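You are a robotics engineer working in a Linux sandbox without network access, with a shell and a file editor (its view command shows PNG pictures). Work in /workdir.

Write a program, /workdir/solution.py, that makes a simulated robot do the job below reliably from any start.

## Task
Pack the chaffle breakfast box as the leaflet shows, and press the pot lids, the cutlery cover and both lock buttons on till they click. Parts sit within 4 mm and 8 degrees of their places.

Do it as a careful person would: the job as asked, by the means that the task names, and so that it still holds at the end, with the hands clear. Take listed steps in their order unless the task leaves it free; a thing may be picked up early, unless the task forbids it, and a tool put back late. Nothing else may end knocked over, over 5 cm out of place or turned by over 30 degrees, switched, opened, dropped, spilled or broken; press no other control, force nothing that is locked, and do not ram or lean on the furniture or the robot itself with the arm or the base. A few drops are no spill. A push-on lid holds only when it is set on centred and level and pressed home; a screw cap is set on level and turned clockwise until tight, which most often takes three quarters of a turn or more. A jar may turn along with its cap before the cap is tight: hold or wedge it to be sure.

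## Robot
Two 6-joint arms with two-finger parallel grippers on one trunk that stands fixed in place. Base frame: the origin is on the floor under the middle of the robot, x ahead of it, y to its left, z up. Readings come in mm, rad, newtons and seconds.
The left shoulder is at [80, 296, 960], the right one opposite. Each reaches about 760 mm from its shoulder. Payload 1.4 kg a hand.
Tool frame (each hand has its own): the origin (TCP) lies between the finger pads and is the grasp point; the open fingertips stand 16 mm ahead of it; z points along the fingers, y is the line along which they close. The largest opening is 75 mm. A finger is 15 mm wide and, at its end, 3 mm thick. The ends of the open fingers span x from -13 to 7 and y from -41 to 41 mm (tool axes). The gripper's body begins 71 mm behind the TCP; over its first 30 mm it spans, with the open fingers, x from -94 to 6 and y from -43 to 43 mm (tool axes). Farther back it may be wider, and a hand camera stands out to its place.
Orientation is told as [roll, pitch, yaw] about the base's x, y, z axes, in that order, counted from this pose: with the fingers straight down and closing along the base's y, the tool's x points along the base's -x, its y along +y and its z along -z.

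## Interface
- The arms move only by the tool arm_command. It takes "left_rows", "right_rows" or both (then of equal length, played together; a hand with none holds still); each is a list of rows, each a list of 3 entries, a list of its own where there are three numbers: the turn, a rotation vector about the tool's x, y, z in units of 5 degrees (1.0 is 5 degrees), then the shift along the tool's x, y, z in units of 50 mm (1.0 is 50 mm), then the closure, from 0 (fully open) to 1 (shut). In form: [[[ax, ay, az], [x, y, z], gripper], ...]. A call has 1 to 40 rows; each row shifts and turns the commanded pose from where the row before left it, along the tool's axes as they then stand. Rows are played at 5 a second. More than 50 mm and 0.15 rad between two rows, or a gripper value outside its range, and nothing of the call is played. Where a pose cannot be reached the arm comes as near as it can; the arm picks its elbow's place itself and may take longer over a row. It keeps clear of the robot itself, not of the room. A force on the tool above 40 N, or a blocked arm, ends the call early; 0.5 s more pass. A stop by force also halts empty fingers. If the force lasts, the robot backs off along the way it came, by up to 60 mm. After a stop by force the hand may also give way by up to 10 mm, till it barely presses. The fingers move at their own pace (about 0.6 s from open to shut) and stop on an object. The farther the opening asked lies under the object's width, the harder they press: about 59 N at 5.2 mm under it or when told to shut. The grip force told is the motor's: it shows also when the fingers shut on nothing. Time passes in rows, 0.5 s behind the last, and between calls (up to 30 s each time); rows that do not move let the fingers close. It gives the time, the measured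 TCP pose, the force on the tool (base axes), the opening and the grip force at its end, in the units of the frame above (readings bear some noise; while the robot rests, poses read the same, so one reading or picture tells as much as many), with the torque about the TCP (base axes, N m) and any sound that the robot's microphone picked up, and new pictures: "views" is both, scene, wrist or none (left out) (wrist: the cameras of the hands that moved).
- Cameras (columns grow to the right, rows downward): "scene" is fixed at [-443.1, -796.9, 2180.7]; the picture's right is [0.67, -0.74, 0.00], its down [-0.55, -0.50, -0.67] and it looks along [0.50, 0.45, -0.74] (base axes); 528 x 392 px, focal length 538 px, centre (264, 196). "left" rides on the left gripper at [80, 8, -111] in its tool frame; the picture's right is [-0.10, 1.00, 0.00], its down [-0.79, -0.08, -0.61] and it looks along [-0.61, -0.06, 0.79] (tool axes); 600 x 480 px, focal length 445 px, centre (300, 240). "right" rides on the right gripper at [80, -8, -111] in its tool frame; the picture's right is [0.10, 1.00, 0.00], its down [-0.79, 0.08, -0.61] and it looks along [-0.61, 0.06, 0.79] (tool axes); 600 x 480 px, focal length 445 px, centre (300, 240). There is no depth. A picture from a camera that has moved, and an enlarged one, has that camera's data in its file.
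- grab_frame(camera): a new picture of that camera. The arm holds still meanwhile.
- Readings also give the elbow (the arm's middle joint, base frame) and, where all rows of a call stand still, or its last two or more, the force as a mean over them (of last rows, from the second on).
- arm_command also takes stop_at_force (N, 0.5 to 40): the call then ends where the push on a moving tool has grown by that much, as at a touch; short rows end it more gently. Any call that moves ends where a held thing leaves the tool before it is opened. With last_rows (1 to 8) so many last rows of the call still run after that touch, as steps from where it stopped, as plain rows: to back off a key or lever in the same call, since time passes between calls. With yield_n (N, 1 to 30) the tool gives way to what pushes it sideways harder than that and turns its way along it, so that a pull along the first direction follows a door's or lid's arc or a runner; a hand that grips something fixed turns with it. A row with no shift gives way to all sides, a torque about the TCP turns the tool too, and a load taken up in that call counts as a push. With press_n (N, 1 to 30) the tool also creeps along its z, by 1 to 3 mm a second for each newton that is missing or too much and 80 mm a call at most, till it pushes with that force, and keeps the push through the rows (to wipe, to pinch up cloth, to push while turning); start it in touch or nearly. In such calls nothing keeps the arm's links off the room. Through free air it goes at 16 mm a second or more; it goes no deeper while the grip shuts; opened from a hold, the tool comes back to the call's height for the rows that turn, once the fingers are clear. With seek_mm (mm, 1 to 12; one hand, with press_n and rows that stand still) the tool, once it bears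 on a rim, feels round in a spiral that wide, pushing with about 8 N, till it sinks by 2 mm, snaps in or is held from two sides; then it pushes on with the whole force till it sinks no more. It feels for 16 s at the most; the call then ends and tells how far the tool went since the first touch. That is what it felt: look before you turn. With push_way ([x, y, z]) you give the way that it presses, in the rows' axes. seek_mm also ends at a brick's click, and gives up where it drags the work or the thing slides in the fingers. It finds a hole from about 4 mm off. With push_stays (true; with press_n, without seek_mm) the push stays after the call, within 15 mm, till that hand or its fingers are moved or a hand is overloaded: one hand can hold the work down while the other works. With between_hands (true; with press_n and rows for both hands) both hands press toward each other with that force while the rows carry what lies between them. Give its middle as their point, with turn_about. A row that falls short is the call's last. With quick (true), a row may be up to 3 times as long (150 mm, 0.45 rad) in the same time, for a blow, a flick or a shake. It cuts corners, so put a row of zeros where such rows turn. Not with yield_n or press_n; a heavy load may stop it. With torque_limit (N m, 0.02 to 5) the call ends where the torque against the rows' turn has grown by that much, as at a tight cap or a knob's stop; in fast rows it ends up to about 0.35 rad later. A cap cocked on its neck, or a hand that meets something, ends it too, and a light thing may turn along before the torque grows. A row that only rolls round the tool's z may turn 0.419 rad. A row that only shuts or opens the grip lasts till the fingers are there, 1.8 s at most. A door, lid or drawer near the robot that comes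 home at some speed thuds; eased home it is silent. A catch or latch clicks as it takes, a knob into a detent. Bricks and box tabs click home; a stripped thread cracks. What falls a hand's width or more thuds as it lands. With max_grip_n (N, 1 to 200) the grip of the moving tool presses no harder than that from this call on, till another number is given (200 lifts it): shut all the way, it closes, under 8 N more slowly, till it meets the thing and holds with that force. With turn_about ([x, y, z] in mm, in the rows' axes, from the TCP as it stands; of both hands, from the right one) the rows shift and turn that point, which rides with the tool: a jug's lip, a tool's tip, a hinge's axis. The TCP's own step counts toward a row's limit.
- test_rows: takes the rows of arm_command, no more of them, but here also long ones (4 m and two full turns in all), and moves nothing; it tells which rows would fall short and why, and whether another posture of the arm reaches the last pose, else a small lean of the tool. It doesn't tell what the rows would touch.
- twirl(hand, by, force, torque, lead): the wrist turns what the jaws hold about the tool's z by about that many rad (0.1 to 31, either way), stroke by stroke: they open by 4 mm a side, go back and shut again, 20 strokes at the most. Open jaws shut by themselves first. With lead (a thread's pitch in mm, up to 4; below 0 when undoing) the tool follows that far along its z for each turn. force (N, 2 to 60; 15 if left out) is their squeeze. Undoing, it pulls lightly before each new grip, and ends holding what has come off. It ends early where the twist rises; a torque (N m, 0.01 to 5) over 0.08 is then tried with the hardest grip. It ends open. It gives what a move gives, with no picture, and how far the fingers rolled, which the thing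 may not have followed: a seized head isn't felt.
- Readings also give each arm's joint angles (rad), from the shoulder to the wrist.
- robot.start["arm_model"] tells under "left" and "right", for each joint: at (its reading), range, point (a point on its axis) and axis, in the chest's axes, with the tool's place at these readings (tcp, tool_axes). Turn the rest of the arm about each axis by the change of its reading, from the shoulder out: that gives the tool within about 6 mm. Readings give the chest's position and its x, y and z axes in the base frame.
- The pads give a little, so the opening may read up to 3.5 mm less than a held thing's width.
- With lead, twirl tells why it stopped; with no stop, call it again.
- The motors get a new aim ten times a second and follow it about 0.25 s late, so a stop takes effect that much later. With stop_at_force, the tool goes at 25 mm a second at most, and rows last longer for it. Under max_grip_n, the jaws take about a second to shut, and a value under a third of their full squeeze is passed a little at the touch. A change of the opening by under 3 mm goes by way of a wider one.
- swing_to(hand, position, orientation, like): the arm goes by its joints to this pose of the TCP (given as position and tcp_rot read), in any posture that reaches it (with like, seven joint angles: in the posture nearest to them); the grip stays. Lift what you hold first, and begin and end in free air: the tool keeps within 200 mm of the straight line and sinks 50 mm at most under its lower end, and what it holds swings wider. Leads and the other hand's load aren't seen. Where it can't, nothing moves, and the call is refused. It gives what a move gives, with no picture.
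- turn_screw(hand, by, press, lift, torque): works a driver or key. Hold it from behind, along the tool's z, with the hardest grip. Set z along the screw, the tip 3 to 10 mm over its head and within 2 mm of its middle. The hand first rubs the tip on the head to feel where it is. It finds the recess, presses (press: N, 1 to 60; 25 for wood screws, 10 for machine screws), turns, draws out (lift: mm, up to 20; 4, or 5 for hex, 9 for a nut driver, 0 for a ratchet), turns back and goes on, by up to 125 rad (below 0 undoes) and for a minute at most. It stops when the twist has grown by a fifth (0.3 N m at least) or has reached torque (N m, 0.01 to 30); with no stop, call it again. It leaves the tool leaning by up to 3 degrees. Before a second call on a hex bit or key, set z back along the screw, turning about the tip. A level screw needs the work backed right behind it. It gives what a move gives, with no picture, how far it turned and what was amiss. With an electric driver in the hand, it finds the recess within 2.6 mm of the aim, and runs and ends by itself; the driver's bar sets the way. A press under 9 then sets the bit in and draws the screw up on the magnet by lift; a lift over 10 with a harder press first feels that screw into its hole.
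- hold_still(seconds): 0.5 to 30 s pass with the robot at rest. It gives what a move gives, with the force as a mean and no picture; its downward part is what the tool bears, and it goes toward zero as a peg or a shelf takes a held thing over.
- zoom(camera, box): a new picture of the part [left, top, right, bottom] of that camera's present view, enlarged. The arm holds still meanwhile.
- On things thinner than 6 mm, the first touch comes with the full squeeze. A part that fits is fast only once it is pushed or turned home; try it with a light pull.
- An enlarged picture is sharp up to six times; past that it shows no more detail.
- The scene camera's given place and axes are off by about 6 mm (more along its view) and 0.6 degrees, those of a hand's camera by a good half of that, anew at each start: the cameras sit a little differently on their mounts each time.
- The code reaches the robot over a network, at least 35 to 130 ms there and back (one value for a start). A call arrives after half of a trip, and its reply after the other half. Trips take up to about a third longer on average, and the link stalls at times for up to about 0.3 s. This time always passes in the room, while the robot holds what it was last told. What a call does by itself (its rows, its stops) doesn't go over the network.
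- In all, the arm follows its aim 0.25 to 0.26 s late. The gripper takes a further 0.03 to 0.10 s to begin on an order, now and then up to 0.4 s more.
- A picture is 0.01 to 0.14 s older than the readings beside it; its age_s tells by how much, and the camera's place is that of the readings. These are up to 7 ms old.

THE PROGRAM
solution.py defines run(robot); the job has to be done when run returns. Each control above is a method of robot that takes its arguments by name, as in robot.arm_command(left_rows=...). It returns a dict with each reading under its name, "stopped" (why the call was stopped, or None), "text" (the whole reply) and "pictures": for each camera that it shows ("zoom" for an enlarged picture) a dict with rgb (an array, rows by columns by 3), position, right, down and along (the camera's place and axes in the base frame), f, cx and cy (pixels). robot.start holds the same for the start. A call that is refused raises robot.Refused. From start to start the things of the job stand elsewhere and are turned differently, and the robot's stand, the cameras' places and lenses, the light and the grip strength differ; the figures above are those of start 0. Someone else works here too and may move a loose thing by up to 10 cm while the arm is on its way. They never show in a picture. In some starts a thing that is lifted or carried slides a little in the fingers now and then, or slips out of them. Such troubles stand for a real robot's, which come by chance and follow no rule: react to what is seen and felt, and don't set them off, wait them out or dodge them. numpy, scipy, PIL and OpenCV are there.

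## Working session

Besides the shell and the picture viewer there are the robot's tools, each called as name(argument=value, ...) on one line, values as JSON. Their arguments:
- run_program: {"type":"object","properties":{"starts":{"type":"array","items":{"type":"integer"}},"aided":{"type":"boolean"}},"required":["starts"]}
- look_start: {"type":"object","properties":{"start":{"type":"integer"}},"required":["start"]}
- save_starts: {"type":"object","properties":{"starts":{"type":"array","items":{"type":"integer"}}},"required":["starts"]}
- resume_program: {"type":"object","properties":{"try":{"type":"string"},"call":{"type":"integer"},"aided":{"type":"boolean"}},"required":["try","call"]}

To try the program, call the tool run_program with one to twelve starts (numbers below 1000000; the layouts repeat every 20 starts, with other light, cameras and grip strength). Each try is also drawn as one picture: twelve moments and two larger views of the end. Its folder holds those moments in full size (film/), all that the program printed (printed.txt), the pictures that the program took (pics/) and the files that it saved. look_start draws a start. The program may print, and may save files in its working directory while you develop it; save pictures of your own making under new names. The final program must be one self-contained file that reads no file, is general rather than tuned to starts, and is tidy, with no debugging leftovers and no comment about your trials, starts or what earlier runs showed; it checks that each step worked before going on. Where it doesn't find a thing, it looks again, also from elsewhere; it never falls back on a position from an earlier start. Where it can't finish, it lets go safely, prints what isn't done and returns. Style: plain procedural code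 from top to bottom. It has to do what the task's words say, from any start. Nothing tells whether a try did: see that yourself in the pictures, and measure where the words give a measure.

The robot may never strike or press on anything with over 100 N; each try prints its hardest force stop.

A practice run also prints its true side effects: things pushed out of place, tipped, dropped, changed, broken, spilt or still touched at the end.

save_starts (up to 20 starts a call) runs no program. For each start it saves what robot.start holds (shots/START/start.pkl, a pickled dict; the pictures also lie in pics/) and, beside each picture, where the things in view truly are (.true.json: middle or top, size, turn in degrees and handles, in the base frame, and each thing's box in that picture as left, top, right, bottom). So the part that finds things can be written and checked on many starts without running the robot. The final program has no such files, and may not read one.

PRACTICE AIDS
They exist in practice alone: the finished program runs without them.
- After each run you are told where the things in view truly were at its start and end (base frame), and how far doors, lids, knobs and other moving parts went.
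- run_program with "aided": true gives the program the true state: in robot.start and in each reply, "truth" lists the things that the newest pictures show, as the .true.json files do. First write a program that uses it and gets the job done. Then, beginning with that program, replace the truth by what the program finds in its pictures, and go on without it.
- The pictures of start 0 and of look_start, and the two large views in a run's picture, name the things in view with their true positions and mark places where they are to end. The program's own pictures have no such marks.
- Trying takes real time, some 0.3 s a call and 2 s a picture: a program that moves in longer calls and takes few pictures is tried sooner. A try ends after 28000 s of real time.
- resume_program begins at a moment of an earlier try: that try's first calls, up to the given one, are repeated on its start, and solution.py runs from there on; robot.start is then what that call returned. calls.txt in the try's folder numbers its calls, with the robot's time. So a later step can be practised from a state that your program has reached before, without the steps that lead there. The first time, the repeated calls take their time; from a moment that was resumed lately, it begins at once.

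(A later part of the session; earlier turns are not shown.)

```bash
cd /workdir && cat src/a_geometry.py src/b_models.py
```

```text
"""Packs the chaffle breakfast box.

Lengths are in mm and poses are 4 x 4 matrices in the base frame. The box serves to calibrate
both arms. Parts are found by colour and tracked by their outlines; every pick and every
placing is planned against a height map of the table and checked in new pictures.
"""
import itertools

import cv2
import numpy as np
from scipy.linalg import block_diag
from scipy.spatial import ConvexHull
from scipy.spatial.transform import Rotation

DEG = np.pi / 180
RANDOM = np.random.default_rng(0)


class Setback(Exception):
    """A step did not work and has to be tried anew."""


# ---------------------------------------------------------------- poses

def shift(x=0., y=0., z=0.):
    p = np.stack(np.broadcast_arrays(x, y, z), -1)
    M = np.tile(np.eye(4), p.shape[:-1] + (1, 1))
    M[..., :3, 3] = p
    return M


def about(axis, angle):
    i, j = (axis + 1) % 3, (axis + 2) % 3
    M = np.tile(np.eye(4), np.shape(angle) + (1, 1))
    M[..., i, i] = M[..., j, j] = np.cos(angle)
    M[..., j, i] = np.sin(angle)
    M[..., i, j] = -M[..., j, i]
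    return M


def screw(v):
    """The pose for a shift v[:3] and a rotation vector v[3:]."""
    v = np.array(v, float)
    M = shift(v[..., 0], v[..., 1], v[..., 2])
    M[..., :3, :3] = Rotation.from_rotvec(v[..., 3:]).as_matrix()
    return M


def unscrew(M):
    return np.concatenate([M[..., :3, 3], Rotation.from_matrix(M[..., :3, :3]).as_rotvec()], -1)


def inverse(M):
    out = M.copy()
    out[..., :3, :3] = np.swapaxes(M[..., :3, :3], -1, -2)
    out[..., :3, 3:] = -out[..., :3, :3] @ M[..., :3, 3:]
    return out


def apply(M, points):
    return np.asarray(points, float) @ np.swapaxes(M[..., :3, :3], -1, -2) + M[..., None, :3, 3]


def adjoint(M):
    R = M[:3, :3]
    return np.block([[R, np.cross(M[:3, 3], R.T).T], [np.zeros((3, 3)), R]])


def norm(v):
    return np.linalg.norm(v, axis=-1)


def unit(v):
    return v / (norm(v)[..., None] + 1e-12)


def heading(M):
    return np.arctan2(M[..., 1, 0], M[..., 0, 0])


def weights(*sigmas):
    """The information matrix for three shifts (mm) and three turns (degrees)."""
    return np.diag(1 / (np.array(sigmas) * [1, 1, 1, DEG, DEG, DEG]) ** 2)


# ---------------------------------------------------------------- convex shapes

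def block(x0, x1, y0, y1, z0, z1):
    return np.array(list(itertools.product((x0, x1), (y0, y1), (z0, z1))), float)


def disc(r, heights, x=0., y=0., n=32):
    a = np.arange(n) * 2 * np.pi / n
    return np.vstack([np.c_[x + r * np.cos(a), y + r * np.sin(a), np.full(n, z)] for z in heights])


def rounded(corners, r):
    """A convex body grown by a radius."""
    points = (corners[:, None] + 1.04 * r * unit(directions(-1, 0, 1))).reshape(-1, 3)
    return points[ConvexHull(points).vertices]


def directions(*steps):
    return np.array([d for d in itertools.product(steps, repeat=3) if any(d)], float)


def panel(x0, x1, y0, y1, z):
    return block(x0, x1, y0, y1, z, z)[::2]


def solid(corners, grow=0.):
    """The bounding planes and the corners of a convex body."""
    planes = np.unique(np.round(ConvexHull(corners).equations, 4), axis=0)
    return planes - [0, 0, 0, grow], corners


def moved(M, solids):
    back = inverse(M)
    return [(planes @ back, apply(M, corners)) for planes, corners in solids]


def hidden(points, eye, solids):
    """Which points the solids hide from the eye."""
    if not len(points):
        return np.zeros(0, bool)
    length = norm(eye - points)
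    rays = (eye - points) / length[:, None]
    ends = np.c_[np.vstack([points.min(0), points.max(0), eye])]
    low, high = ends.min(0) - 12, ends.max(0) + 12
    near = [planes for planes, corners in solids if (corners.max(0) > low).all() and (corners.min(0) < high).all()]
    if not near:
        return np.zeros(len(points), bool)
    starts = np.cumsum([0] + [len(p) for p in near[:-1]])
    planes = np.vstack(near)
    slope = planes[:, :3] @ rays.T
    t = -(planes[:, :3] @ points.T + planes[:, 3:]) / np.where(abs(slope) < 1e-9, 1e-9, slope)
    enter = np.maximum.reduceat(np.where(slope <= -1e-9, t, 0.6), starts)
    leave = np.minimum.reduceat(np.where(slope > -1e-9, t, length), starts)
    return (np.minimum(leave, length) > np.maximum(enter, 0.6)).any(0)


# ---------------------------------------------------------------- what the parts look like

# Hue (degrees) and strength are measured from the table's own colour; brightness is on a log scale.
COLOURS = {      # hue from, to; strength from, to; brightness from
    'table': (-360, 720, -1, 0.085, 3.9), 'white': (25, 85, 0.115, 0.38, 4.3), 'green': (92, 130, 0.4, 9, 0),
    'teal': (155, 185, 0.3, 9, 0), 'blue': (192, 230, 0.22, 9, 0), 'pale blue': (175, 240, 0.085, 0.33, 4.3),
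    'yellow': (67, 90, 0.7, 9, 0), 'orange': (39, 66, 0.82, 9, 0), 'golden': (46, 69, 0.66, 1.3, 0),
    'brown': (21, 42, 0.42, 0.98, 0), 'red': (-8, 20, 0.55, 9, 0), 'wood': (44, 66, 0.42, 0.85, 0),
    'warm': (5, 75, 0.25, 9, 0), 'pale': (-360, 720, 0.07, 0.36, 3.8)}


def kind(colour, pieces, lines=(), spin=None, flip=True, lying=(), **more):
    """A part of convex pieces that stands on its origin; lines are further edges to be seen on it.

    It looks alike when turned about its spin axis, and with flip when turned end for end.
    It can also lie rolled over by the angles in lying.
    """
    hull = np.vstack(pieces)
    size, middle = np.ptp(hull, axis=0), (hull.min(0) + hull.max(0)) / 2
    alike = about(2, np.array([0, np.pi] if flip and spin != 2 else [0.]))
    if spin is not None:
        alike = (alike[:, None] @ shift(*middle) @ about(spin, np.arange(0, 360, 5) * DEG) @ shift(*-middle)).reshape(-1, 4, 4)
    rests = about(0, np.array([0., *lying]) * DEG) @ shift(*-middle)
    rests[:, 2, 3] -= apply(rests, hull)[..., 2].min(1)
    few = hull[np.unique((hull @ (directions(-3, -1, 0, 1, 3) / size).T).argmax(0))]
    cloud = np.vstack([few] + [(few + np.roll(few, k, 0)) / 2 for k in (1, 3)])
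    return {'colour': colour, 'sign': (colour, 0.5), 'solids': [solid(corners, -0.3) for corners in pieces], 'hull': few, 'cloud': cloud,
            'outlines': [(corners, colour) for corners in pieces] + [(corners, None) for corners in lines],
            'size': size, 'middle': middle, 'spin': spin, 'flip': flip and spin != 2, 'alike': alike, 'rests': rests, **more}


def tub(a, b, r, heights):
    return np.vstack([disc(r, heights, n=12) + [x, y, 0] for x in (a - r, r - a) for y in (b - r, r - b)])


def slot(x, y, length, gap, thick, top, foot=3.):
    """Two ribs with chamfered tops, running along x."""
    section = [(0, foot), (thick, foot), (thick, top), (thick - 0.4, top), (0, top - 3.7)]
    return [np.array([(x + e * length / 2, y + s * (gap / 2 + v), z) for e in (1, -1) for v, z in section]) for s in (1, -1)]


def turned(profile, n=32):
    """A round body from pairs of radius and height."""
    return np.vstack([disc(r, (z,), n=n) for r, z in profile])


FLOOR, RIM = 3., 61.2
CHAFFLE_ROWS, SAUSAGE_ROWS, DIVIDER_ROWS = (26, -2, -30, -58), (-27.7, -62), (48, -5)
RINGS, RING_ROW, PINS = (29.7, 81.7), 38.3, (-123.3, 123.3)


def box_kind():
    a, b, wall = 111., 82.8, 2.5
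    ribs = [rib for y in CHAFFLE_ROWS for rib in slot(-55.2, y, 50.2, 15.5, 2.4, 18)]
    ribs += [rib for y in SAUSAGE_ROWS for rib in slot(55.2, y, 40, 22.5, 2.4, 11.9)]
    for s, y in zip((-1, 1), DIVIDER_ROWS):
        ribs += slot(s * 17, y, 18, 4.3, 2.6, 17.4) + slot(s * (a - wall - 3.1), y, 6.2, 4.3, 2.6, 54.8)
        ribs += [rib[:, [1, 0, 2]] for rib in slot(s * (b - wall - 3.1), 0, 6.2, 4.3, 2.6, 54.8)]
    tabs = [rounded(block(s * (a - 1), s * 133, -12.4, 12.4, 54.4, 59.8), 1.2) for s in (1, -1)]
    pins = [turned([(3, RIM), (3, 73.7), (1.4, 76.6)], 12) + [x, 0, 0] for x in PINS]
    rings = [disc(23.3, (FLOOR, 10.1), x, RING_ROW) for x in RINGS]
    walls = [block(-a + 2, a - 2, s * (b - wall), s * (b - 0.2), 0.5, RIM - 0.3) for s in (1, -1)]
    walls += [block(s * (a - wall), s * (a - 0.2), -b + 2, b - 2, 0.5, RIM - 0.3) for s in (1, -1)]
    profile = ((1.9, 0), (0.6, 0.6), (0, 1.9), (0, RIM - 1.3), (0.4, RIM - 0.4), (1.3, RIM))
    outlines = [(np.vstack([tub(a - k, b - k, 5.5 - k, (z,)) for k, z in profile]), 'white'), (tub(a - 2.15, b - 2.15, 4, (RIM - 0.4,)), None)]
    outlines += list(zip(rings + tabs, ('orange', 'pale blue', 'white', 'white'))) + [(c, None) for c in pins + ribs]
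    return kind('white', walls + ribs + tabs + pins + [block(-a + 2, a - 2, -b + 2, b - 2, 0.5, FLOOR - 0.5)],
                outlines=outlines, hull=block(-a, a, -b, b, 0, RIM))


def divider(length):
    return np.vstack([block(-length / 2, length / 2, -1.5, 1.5, 3, 54), block(3 - length / 2, length / 2 - 3, -1.5, 1.5, 0, 0)])


def chaffle_kind():
    a = np.linspace(0, np.pi, 17)
    body = np.vstack([np.c_[r * np.cos(a), np.full(17, y), r * np.sin(a)] for r, y in ((44.1, -6.4), (46.4, -2.8), (46.4, 2.8), (44.1, 6.4))])
    return kind('golden', [body], lying=[90], outlines=[(body, 'warm')])


def sausage_kind():
    profile = [(r, s * x) for s in (1, -1) for r, x in ((9.9, 37.5), (7.5, 44), (2.9, 46.3))]
    return kind('brown', [turned(profile, 16)[:, ::-1] + [0, 0, 9.7]], spin=0)


def lid_kind():
    tabs = [block(s * 110.3, s * 134, -13.6, 13.6, 0, 4.9) for s in (1, -1)]
    plate, tray = block(-110.8, 110.8, -82.7, 82.7, 0, 4.2), block(-77.7, 77.7, -24.8, 24.8, 4.2, 16.7)
    walls = [block(-77.7, 77.7, y - 1.3, y + 1.3, 4.2, 16.7) for y in (-23.5, 0, 23.5)]
    walls += [block(s * 75.1, s * 77.7, -24.8, 24.8, 4.2, 16.7) for s in (1, -1)]
    lines = [tray, tray[1::2]] + [disc(4.1, (4.9,), x) for x in PINS] + [panel(-75.1, 75.1, s * 1.3, s * 22.2, 16.7) for s in (1, -1)]
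    return kind('teal', [plate] + tabs + walls, outlines=[(c, 'teal') for c in [plate] + tabs] + [(c, None) for c in lines], hull=plate)


def cutlery_kind(colour, head):
    pieces = [rounded(block(-69.5, 19.5, -3.9, 3.9, 1.5, 7.5), 1.5), block(20, 37, -3.2, 3.2, 0.3, 4), head]
    return kind(colour, pieces, flip=False, hull=block(-71, 71, -5.4, 5.4, 0, 8))


def rack_kind():
    ribs = [rib for y in (-48, -16, 16, 48) for rib in slot(0, y, 60, 16, 2.5, 22, 6)]
    base = block(-50.5, 50.5, -63, 63, 0, 6)
    return kind('white', [base] + ribs, outlines=[(base, 'white')] + [(rib, None) for rib in ribs], sign=('white', 0.25))


BEARERS = ('rack', 'board', 'stand', 'lid', 'cover')
STAND = [block(-60, 60, -48, 48, 0, 8)] + [rib for y in (-32, 0, 32) for rib in slot(0, y, 83, 4, 4, 24, 8)]
IN_STAND = [('long divider', shift(0, 32, 8)), ('short divider', shift(0, 0, 8)), ('short divider', shift(0, -32, 8))]
KINDS = {
    'box': box_kind(), 'rack': rack_kind(), 'stand': kind('wood', STAND),
    'board': kind('wood', [block(-57, 57, -44, 44, 0, 9)]),
    'long divider': kind('green', [divider(157)], lying=[90]), 'short divider': kind('green', [divider(103)], lying=[90]),
    'dividers': kind('green', [divider(length) + [0, y, 8] for length, y in ((157, 32), (103, 0), (103, -32))], flip=False),
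    'sausage': sausage_kind(), 'chaffle': chaffle_kind(), 'lid': lid_kind(),
    'ice pack': kind('blue', [rounded(block(-41.7, 41.7, -7.2, 7.2, 4.3, 48.7), 4.3)], lying=[90]),
    'syrup pot': kind('warm', [disc(19.1, (0, 37.6))], [disc(17.7, (37.6,))], spin=2, full=True),
    'cheese pot': kind('pale', [disc(19.1, (0, 37.6))], [disc(17.7, (37.6,))], spin=2, full=True, sign=('white', 0.85)),
    'pot lid': kind('green', [turned([(22.6, 0), (22.6, 9), (22, 10.7)])], spin=2),
    'button': kind('red', [turned([(10, 0), (10, 12.4), (9.55, 14.3)], 24)], spin=2),
    'fork': cutlery_kind('yellow', block(35.3, 71, -9, 9, 0.5, 3.5)),
    'spoon': cutlery_kind('orange', disc(1, (1.5, 4.5)) * [18, 9, 1] + [53, 0, 0]),
    'cover': kind('white', [block(-81.8, 81.8, -28.6, 28.6, 0, 11.6)])}
KINDS['dividers']['rests'] = np.eye(4)[None]
```

```bash
cd /workdir && cat src/c_arm.py src/d_space.py
```

```text
# ---------------------------------------------------------------- the arms

SIDE = {'left': 1, 'right': -1}
OTHER = {'left': 'right', 'right': 'left'}
LOW = np.array([-2.583, -1.536, 0.42, -1.536, 0.25, -2.059])
HIGH = np.array([3.019, 2.059, 3.054, 1.536, 2.89, 2.059])
STICTION = np.array([0.12, 0.4, 0.3, 0.3, 0.25, 0.2]) * DEG
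BACKLASH = np.array([0.12, 0.05, 0.05, 0.05, 0.05, 0.05]) * DEG
STIFFNESS = np.array([80, 80, 80, 30, 10, 10]) * 1e3
FULL_OPENING = 75.
FINGERTIP = 16.
FINGER = np.array([[16, -6, 5, 2.5], [-10, -30, 5.5, 6.5], [-20, -39, 6, 10], [-52, -68, 6, 23.5],
                   [-71, -94, 6, 24]])       # z, least x, greatest x, thickness
ARMS = {}
WORLD = {}


def shoulder(hand):
    return ARMS[hand]['base'][:3, 3]


def set_errors(hand, errors):
    """Takes over an arm's errors; 'skew' leads from the frame of its readings to the true one."""
    nominal = shift(60, 300 * SIDE[hand], 960)
    base = nominal @ screw([*errors[30:], 0])
    ARMS[hand].update(errors=errors, base=base, skew=base @ inverse(nominal))


def links(hand, q):
    """The frames of the six joints and of the tool."""
    s, q = SIDE[hand], np.moveaxis(np.asarray(q, float), -1, 0)
    steps = [ARMS[hand]['base'] @ about(2, -s * q[0]), shift(20) @ about(1, q[1]),
             shift(z=264) @ about(1, q[2] - np.pi / 2), shift(245, 0, 60) @ about(1, q[3] - np.pi / 2),
             shift(z=-74) @ about(0, s * (q[4] - np.pi / 2)), about(2, s * q[5]),
             shift(-44, 0, -166.3) @ about(1, np.pi)]
    return list(itertools.accumulate(steps, np.matmul))


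def joint_screws(hand, frames):
    """How each joint moves the tool, as six columns of screws in the base frame."""
    s = SIDE[hand]
    axes = np.array([F[:3, k] * sign for F, k, sign in zip(frames, (2, 1, 1, 1, 0, 2), (-s, 1, 1, 1, s, s))])
    return np.c_[np.cross([F[:3, 3] for F in frames[:6]], axes), axes].T


def solve_joints(hand, tool):
    """The joint angles for a tool pose; not a number where it is out of reach."""
    s, tool = SIDE[hand], inverse(ARMS[hand]['base']) @ tool
    wrist = apply(tool, [[-44, 0, -166.3]])[..., 0, :]
    swing = np.arctan2(wrist[..., 1], wrist[..., 0])
    M = about(2, -swing) @ tool @ about(1, np.pi)
    pitch = np.arctan2(M[..., 0, 2], M[..., 2, 2])
    out, up = norm(wrist[..., :2]) - 20 + 74 * np.sin(pitch), wrist[..., 2] + 74 * np.cos(pitch)
    upper, fore = 264, np.hypot(245, 60)
    with np.errstate(invalid='ignore'):
        bend = np.arccos((out ** 2 + up ** 2 - upper ** 2 - fore ** 2) / (2 * upper * fore))
    lift = np.arctan2(out, up) - np.arctan2(fore * np.sin(bend), upper + fore * np.cos(bend))
    elbow = bend + np.arctan2(60, 245)
    return np.stack([-s * swing, lift, elbow, pitch - lift - elbow + np.pi,
                     np.pi / 2 - s * np.arcsin(np.clip(M[..., 1, 2], -1, 1)),
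                     s * np.arctan2(M[..., 1, 0], M[..., 1, 1])], -1)


def error_terms(hand, q, slack):
    """What a joint's true angle differs by from its reading: offset, sag, backlash, side of the load."""
    F = links(hand, q)
    p = [M[:3, 3] for M in F]
    centres = np.array([p[0], (p[1] + p[2]) / 2, (p[2] + p[3]) / 2, 0.3 * p[3] + 0.7 * p[4], p[4],
                        apply(F[6], [[-44, 0, -90]])[0]])
    force = np.outer([0, 1.47, 0.98, 0.47, 0.4, 0.55], [0, 0, -9.81e-3])
    load = np.cumsum(np.c_[force, np.cross(centres, force)][::-1], 0)[::-1]
    torque = (load * joint_screws(hand, F).T).sum(1)
    return np.hstack([np.diag(v) for v in (np.ones(6), torque, slack, np.tanh(torque / 0.05))])


def true_joints(hand, q=None):
    arm = ARMS[hand]
    q = arm['q'] if q is None else q
    return q + error_terms(hand, q, arm['slack']) @ arm['errors'][6:30]


def read_joints(hand, true):
    """What the joints read when they truly stand at these angles."""
    return true + (true - ARMS[hand]['errors'][6:12]) - true_joints(hand, true - ARMS[hand]['errors'][6:12])


def tool_pose(hand):
    return links(hand, true_joints(hand))[6]


def joint_room(hand, q):
    """How far true joint angles are from the nearest limit; below zero where they cannot be had."""
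    read = q - ARMS[hand]['errors'][6:12]
    room = np.minimum(read - LOW, HIGH - read).min(-1)
    return np.nan_to_num(np.minimum(room, q[..., 2] - LOW[2]), nan=-1.)


def nominal_mount(hand):
    s = SIDE[hand]
    along = unit(np.array([-0.6064, -0.0591 * s, 0.793]))
    down = unit(np.cross(along, [-0.097 * s, 0.9953, 0]))
    M = shift(80.4, 7.8 * s, -111)
    M[:3, :3] = np.c_[np.cross(down, along), down, along]
    return M


def mount(hand):
    return nominal_mount(hand) @ screw(ARMS[hand]['errors'][:6])


def finger_corners(side, rows):
    return np.array([(x, side * y, z) for z, x0, x1, thick in rows for x in (x0, x1) for y in (0, thick)])


FINGER_SOLIDS = {s: [solid(finger_corners(s, rows), 1.5) for rows in (FINGER[:3], FINGER[2:])] for s in (1, -1)}
BODY = [block(-94, 6, -62, 62, -101, -62), block(-74, -14, -30, 30, -200, -101)]
CAMERA = [block(74, 102, -22, 22, -134, -106), block(-14, 76, -6, 6, -130, -112)]
BODY_SOLIDS = [solid(corners, 4) for corners in BODY]
CAMERA_SOLIDS = [solid(corners, 4) for corners in CAMERA]
LINK_SOLIDS = {1: solid(block(-35, 35, -35, 35, -30, 294)), 2: solid(block(-30, 275, -35, 35, -20, 90)),
               3: solid(block(-35, 35, -35, 35, -100, 30))}


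def arm_solids(hand, frames, opening, camera=True):
    parts = BODY_SOLIDS + (CAMERA_SOLIDS if camera else [])
    for s in (1, -1):
        parts = parts + moved(shift(y=s * opening / 2), FINGER_SOLIDS[s])
    return moved(frames[6], parts) + [moved(frames[k], [body])[0] for k, body in LINK_SOLIDS.items() if camera]


def read(reply):
    """Takes over the readings of a reply."""
    for hand, arm in ARMS.items():
        if hand + '_position' in reply:
            M = shift(*reply[hand + '_position'])
            M[:3, :3] = Rotation.from_euler('xyz', reply[hand + '_tcp_rot']).as_matrix()
            q = solve_joints(hand, arm['skew'] @ M @ about(1, np.pi))
            if not q[2] > 0.6:
                q = np.delete(reply[hand + '_joint angles'], 2)
            arm['slack'] = np.clip(arm['slack'] + (q - arm.get('q', q)) / BACKLASH, -1, 1)
            arm.update(q=q, opening=reply[hand + '_opening'], force=np.array(reply[hand + '_wrist_force']))
    return reply


def resync(hand):
    """Sets the commanded pose to the one that is read, so that it is known again."""
    arm, robot = ARMS[hand], WORLD['robot']
    arm['aim'] = arm['q'].copy()
    M = inverse(arm['skew']) @ links(hand, arm['aim'])[6] @ about(1, np.pi)
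    try:
        read(robot.swing_to(hand=hand, position=M[:3, 3].tolist(),
                            orientation=Rotation.from_matrix(M[:3, :3]).as_euler('xyz').tolist()))
    except robot.Refused:
        pass


def send(hand, path=(), rest=0, **options):
    """Plays commanded joint angles, one set a row, and then some rows at rest."""
    arm = ARMS[hand]
    path = [arm['aim']] + list(path)
    path = np.array(path + [path[-1]] * rest)
    tools = links(hand, path)[6]
    steps = unscrew(inverse(tools[:-1]) @ tools[1:])
    rows = [[(v[3:] / (5 * DEG)).round(6).tolist(), (v[:3] / 50).round(6).tolist(), arm['closure']] for v in steps]
    for first in range(0, len(rows), 40):
        reply = read(WORLD['robot'].arm_command(**{hand + '_rows': rows[first:first + 40]}, **options))
        arm['aim'] = path[min(first + 40, len(rows))]
        WORLD['heard'] += reply['text'].lower().count('click')
        if reply['stopped'] or 'out of reach' in reply['text']:
            resync(hand)
            raise Setback(f'the {hand} arm stopped: {reply["stopped"] or "out of reach"}')
    return reply


def in_rows(hand, corners, pace):
    """Cuts a path through joint angles into rows, at a share of the greatest speed."""
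    dense = np.vstack([np.linspace(a, b, 25)[1:] for a, b in zip(corners, corners[1:])])
    dense = np.vstack([corners[0], dense])
    tools = links(hand, dense)[6]
    steps = unscrew(inverse(tools[:-1]) @ tools[1:])
    cost = np.max([norm(steps[:, :3]) / 48, norm(steps[:, 3:]) / 0.143, abs(np.diff(dense, axis=0)).max(1) / 0.25], 0)
    done = np.r_[0, np.cumsum(cost + 1e-9)] / pace
    marks = np.linspace(0, done[-1], int(done[-1]) + 2)[1:]
    return np.array([np.interp(marks, done, column) for column in dense.T]).T


def grip(hand, opening, force=200):
    ARMS[hand]['closure'] = float(np.clip(1 - opening / FULL_OPENING, 0, 1))
    send(hand, rest=1, max_grip_n=force)


def straight(hand, start, goal, pieces=6):
    """True joint angles along the straight way between two tool poses."""
    step = unscrew(inverse(start) @ goal)
    return solve_joints(hand, start @ screw(np.linspace(0, 1, pieces + 1)[:, None] * step))


def slide(hand, goal, speed=60., rest=0):
    """Moves the tool straight to a pose (speed in mm/s), with each joint led by its friction."""
    arm = ARMS[hand]
    way = straight(hand, tool_pose(hand), goal)
    if joint_room(hand, way[1:]).min() < -0.03:
        raise Setback(f'the {hand} arm cannot go straight there')
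    way = way + np.linspace(arm['q'] - way[0], read_joints(hand, way[-1]) - way[-1], len(way))
    rows = in_rows(hand, way, min(speed / 240, 0.8))
    lead = STICTION * np.tanh(np.diff(rows, axis=0, prepend=way[:1]) / (0.15 * DEG))
    rows = np.clip(rows + lead + arm['sag'], LOW - [0, 0, 0.06, 0, 0, 0], HIGH)
    send(hand, np.vstack([in_rows(hand, [arm['aim'], rows[0]], 1.), rows[1:]]), rest)
    return lead[-1]


def settle(hand, goal, tolerance=0.7, tries=5, speed=60., point=(0, 0, 0)):
    """Slides to a pose and repeats it until a point that rides with the tool reads there."""
    arm = ARMS[hand]
    for _ in range(tries):
        lead = slide(hand, goal, speed)
        arm['sag'] = np.clip(0.6 * arm['sag'] + 0.4 * (arm['aim'] - lead - arm['q']), -1.5 * DEG, 1.5 * DEG)
        miss = (apply(tool_pose(hand), [point]) - apply(goal, [point]))[0]
        if norm(miss * [1, 1, 0.6]) < tolerance:
            break
    return miss


# ---------------------------------------------------------------- free space

TABLE = 740.
ORIGIN = np.array([100., -1000.])
MAP_SIZE = (900, 1800)
MARGINS = (1, 2, 4, 7, 12)
PARTS = []


def cells(points):
    ij = (points[..., :2] - ORIGIN).astype(np.int32)
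    return np.clip(ij[..., 0], 0, MAP_SIZE[0] - 1), np.clip(ij[..., 1], 0, MAP_SIZE[1] - 1)


def stamp(heights, solids):
    """Raises a height map to the tops of solids."""
    for planes, corners in solids:
        i, j = cells(np.array([corners.min(0) - 10, corners.max(0) + 10]))
        x, y = np.ogrid[i[0]:i[1] + 1, j[0]:j[1] + 1]
        a, b, c, d = planes.T[:, :, None, None].astype(np.float32)
        c = np.where(abs(c) < 1e-4, np.float32(1e-4), c)
        z = -(a * (x + ORIGIN[0] + 0.5).astype(np.float32) + (b * (y + ORIGIN[1] + 0.5) + d).astype(np.float32)) / c
        up = c[:, 0, 0] > 0
        top = z[up].min(0)
        window = heights[i[0]:i[1] + 1, j[0]:j[1] + 1]
        np.maximum(window, np.where(top > z[~up].max(0), top, 0), out=window)


def standing(without=()):
    return [p for p in PARTS if p['pose'] is not None and not p['hand'] and not any(p is w for w in without)]


def relief(without=(), extra=()):
    """Height maps of all that stands on the table, one for each margin that may be kept from it."""
    things = np.zeros(MAP_SIZE, np.float32)
    for part in standing(without):
        stamp(things, moved(part['pose'], KINDS[part['kind']]['solids']))
    stamp(things, extra)
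    return [cv2.dilate(np.maximum(things + 0.5 * m, WORLD['fixtures']), np.ones((2 * m + 1, 2 * m + 1), np.uint8))
            for m in MARGINS]


def finger_cloud():
    """Points on both shut fingers, and the side that each belongs to."""
    points = []
    for z in np.r_[16:-20:-4, -20:-72:-6]:
        x0, x1, thick = (np.interp(-z, -FINGER[:, 0], FINGER[:, k]) for k in (1, 2, 3))
        xs = np.linspace(x0, x1, 4 if z == 16 else 3)
        points += [(x, s * y, z, s) for s in (1, -1) for x in xs for y in (0, thick)]
    return np.array(points)


def block_cloud(corners, spacing):
    low, high = corners.min(0), corners.max(0)
    points = np.array(list(itertools.product(*(np.linspace(a, b, int((b - a) / spacing) + 2) for a, b in zip(low, high)))))
    return points[((points == low) | (points == high)).sum(1) > 1]


FINGER_CLOUD = finger_cloud()
BODY_CLOUD = np.vstack([block_cloud(corners, 16) for corners in BODY + CAMERA])


def fingers(opening):
    return FINGER_CLOUD[:, :3] + FINGER_CLOUD[:, 3:] * [0, opening / 2, 0]


def over_cells(tools, points, openings=0.):
    """For points that ride with tools, their heights and their cells in the flattened map. A fourth column tells the finger."""
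    rows = np.concatenate([tools[:, :3, :3], tools[:, :3, 1:2] * np.reshape(openings, (-1, 1, 1)) / 2, tools[:, :3, 3:]], -1)
    rows[:, :2, 4] -= ORIGIN
    columns = np.c_[points, np.zeros((len(points), 4 - points.shape[1])), np.ones(len(points))].astype(np.float32)
    x, y, z = (rows[:, k].astype(np.float32) @ columns.T for k in range(3))
    return z, x.astype(np.int32) * MAP_SIZE[1] + y.astype(np.int32)


def above(tools, points, heights):
    z, cell = over_cells(tools, points)
    return (z - heights.take(cell, mode='clip')).min(1)


def clearance(tools, openings, maps):
    """For each tool pose, how many of the margins the hand keeps; 0 where it collides."""
    level = np.zeros(len(tools), int)
    for first in range(0, len(tools), 1000):
        some = np.arange(first, min(first + 1000, len(tools)))
        z, cell = over_cells(tools[some], FINGER_CLOUD, openings[some])
        for heights in maps:
            free = (z > heights.take(cell, mode='clip')).all(1)
            if heights is maps[0]:
                free[free] = above(tools[some[free]], BODY_CLOUD, maps[3]) > 4
            some, z, cell = some[free], z[free], cell[free]
            level[some] += 1
    return level


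ARM_BALLS = np.array([(1, 0, 0, z, 45) for z in (0, 90, 180, 264)] + [(2, x, 0, 55, 42) for x in (60, 120, 185, 245)]
                     + [(4, 0, 0, 0, 42), (6, -44, 0, -125, 36), (6, -44, 30, -78, 52), (6, -44, -30, -78, 52),
                        (6, -22, 25, -30, 36), (6, -22, -25, -30, 36), (6, 0, 25, 0, 22), (6, 0, -25, 0, 22),
                        (6, 86, 0, -120, 26), (6, 35, 0, -120, 26)], float)


def balls(hand, q):
    F = links(hand, q)
    return np.stack([apply(F[int(b[0])], [b[1:4]])[..., 0, :] for b in ARM_BALLS], -2)


def body_gap(hand, q):
    """How far the hand is from where it would meet its own upper arm, the arms' plate or the trunk."""
    centres = balls(hand, q)[..., 8:, :]
    along = apply(inverse(links(hand, q)[1]), centres)
    gaps = [norm(along - np.clip(along, 0, [0, 0, 264])) - 50,
            norm(np.maximum(centres[..., ::2] - [150, 890], 0)) - 8,
            norm(np.maximum(abs(centres[..., :2]) - [90, 130], 0))]
    return (np.min(gaps, 0) - ARM_BALLS[8:, 4]).min(-1)


def carried(hand):
    """The corners of the part in the hand, in the tool frame."""
    part = ARMS[hand]['part']
    return apply(part['grasp'], KINDS[part['kind']]['cloud']) if part else np.zeros((0, 3))


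def arm_gap(hand, q, other_q=None):
    """The distance between the arms, with what they hold, for each set of joint angles."""
    clouds = []
    for h, angles in ((hand, q), (OTHER[hand], true_joints(OTHER[hand]) if other_q is None else other_q)):
        load = carried(h)
        load = load[::len(load) // 24 + 1]
        clouds.append((np.concatenate([balls(h, angles), apply(links(h, angles)[6], load)], -2),
                       np.r_[ARM_BALLS[:, 4], np.full(len(load), 15.)]))
    (a, ra), (b, rb) = clouds
    return (norm(a[..., :, None, :] - b[..., None, :, :]) - ra[:, None] - rb).min((-1, -2))


def headroom(hand, q, maps):
    """How far the arm and its load stay above the things on the table."""
    cloud = np.vstack([BODY_CLOUD, fingers(ARMS[hand]['opening']), carried(hand)])
    wrist = balls(hand, q)[:, 6:9] - [0, 0, 40]
    return np.minimum(above(links(hand, q)[6], cloud, maps[-1]), (wrist[..., 2] - maps[-1][cells(wrist)]).min(1))


def raised(hand, q, height):
    """Joint angles with the tool lifted, and drawn back where it would be out of reach."""
    tool = links(hand, q)[6]
    inward = unit(shoulder(hand)[:2] - tool[:2, 3])
    for back in (0, 10, 25, 50, 90):
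        new = solve_joints(hand, shift(*(inward * back), height) @ tool)
        new[3] = min(new[3], HIGH[3] - 0.02 + ARMS[hand]['errors'][9])
        if joint_room(hand, new) > 0:
            return new
    return q


def home(hand):
    s = SIDE[hand]
    return solve_joints(hand, shift(290, 440 * s, 950) @ about(2, 0.55 * s) @ about(1, np.pi - 0.1))


def route(hand, goal, maps, level=False):
    """A way for the joints that passes over everything, or None."""
    start = true_joints(hand)

    def gaps(q):
        return np.array([headroom(hand, q, maps).min(), arm_gap(hand, q).min(), body_gap(hand, q).min()])
    least = np.minimum([10, 15, 0], gaps(np.array([start, goal])) - 1)
    ways = [[start, goal]]
    for height in (25, 55, 90, 140):
        a, b = raised(hand, start, height), raised(hand, goal, height)
        ways += [[start, b, goal], [start, a, goal], [start, a, b, goal]]
    ways += [[start, raised(hand, start, 70), home(hand), raised(hand, goal, 70), goal]]
    for way in ways:
        if level:
            tools = links(hand, way)[6]
            way = np.vstack([start] + [straight(hand, a, b)[1:] for a, b in zip(tools, tools[1:])])
            if joint_room(hand, way[1:]).min() < 0 or abs(np.diff(way, axis=0)).max() > 1:
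                continue
        if (gaps(in_rows(hand, way, 0.3)) >= least).all():
            return list(way)
    return None


def travel(hand, goal, maps=None, pace=1., rest=0):
    """Brings an arm to true joint angles through free air; the other arm makes way if need be."""
    maps = maps or relief()
    part, other = ARMS[hand]['part'], OTHER[hand]
    level = bool(part) and KINDS[part['kind']].get('full', False)
    crowded = arm_gap(hand, goal) < 20 and not ARMS[other]['part']
    way = None if crowded else route(hand, goal, maps, level) or route(hand, goal, maps)
    if way is None and norm(true_joints(other) - home(other)) > 0.1 and norm(goal - home(hand)) > 0:
        travel(other, home(other), maps)
        way = route(hand, goal, maps, level) or route(hand, goal, maps)
    if way is None:
        raise Setback(f'no free way for the {hand} arm')
    way = [ARMS[hand]['aim']] + [read_joints(hand, q) + ARMS[hand]['sag'] for q in way[1:]]
    send(hand, in_rows(hand, np.clip(way, LOW - [0, 0, 0.06, 0, 0, 0], HIGH), 0.55 * pace if level else pace), rest)
```

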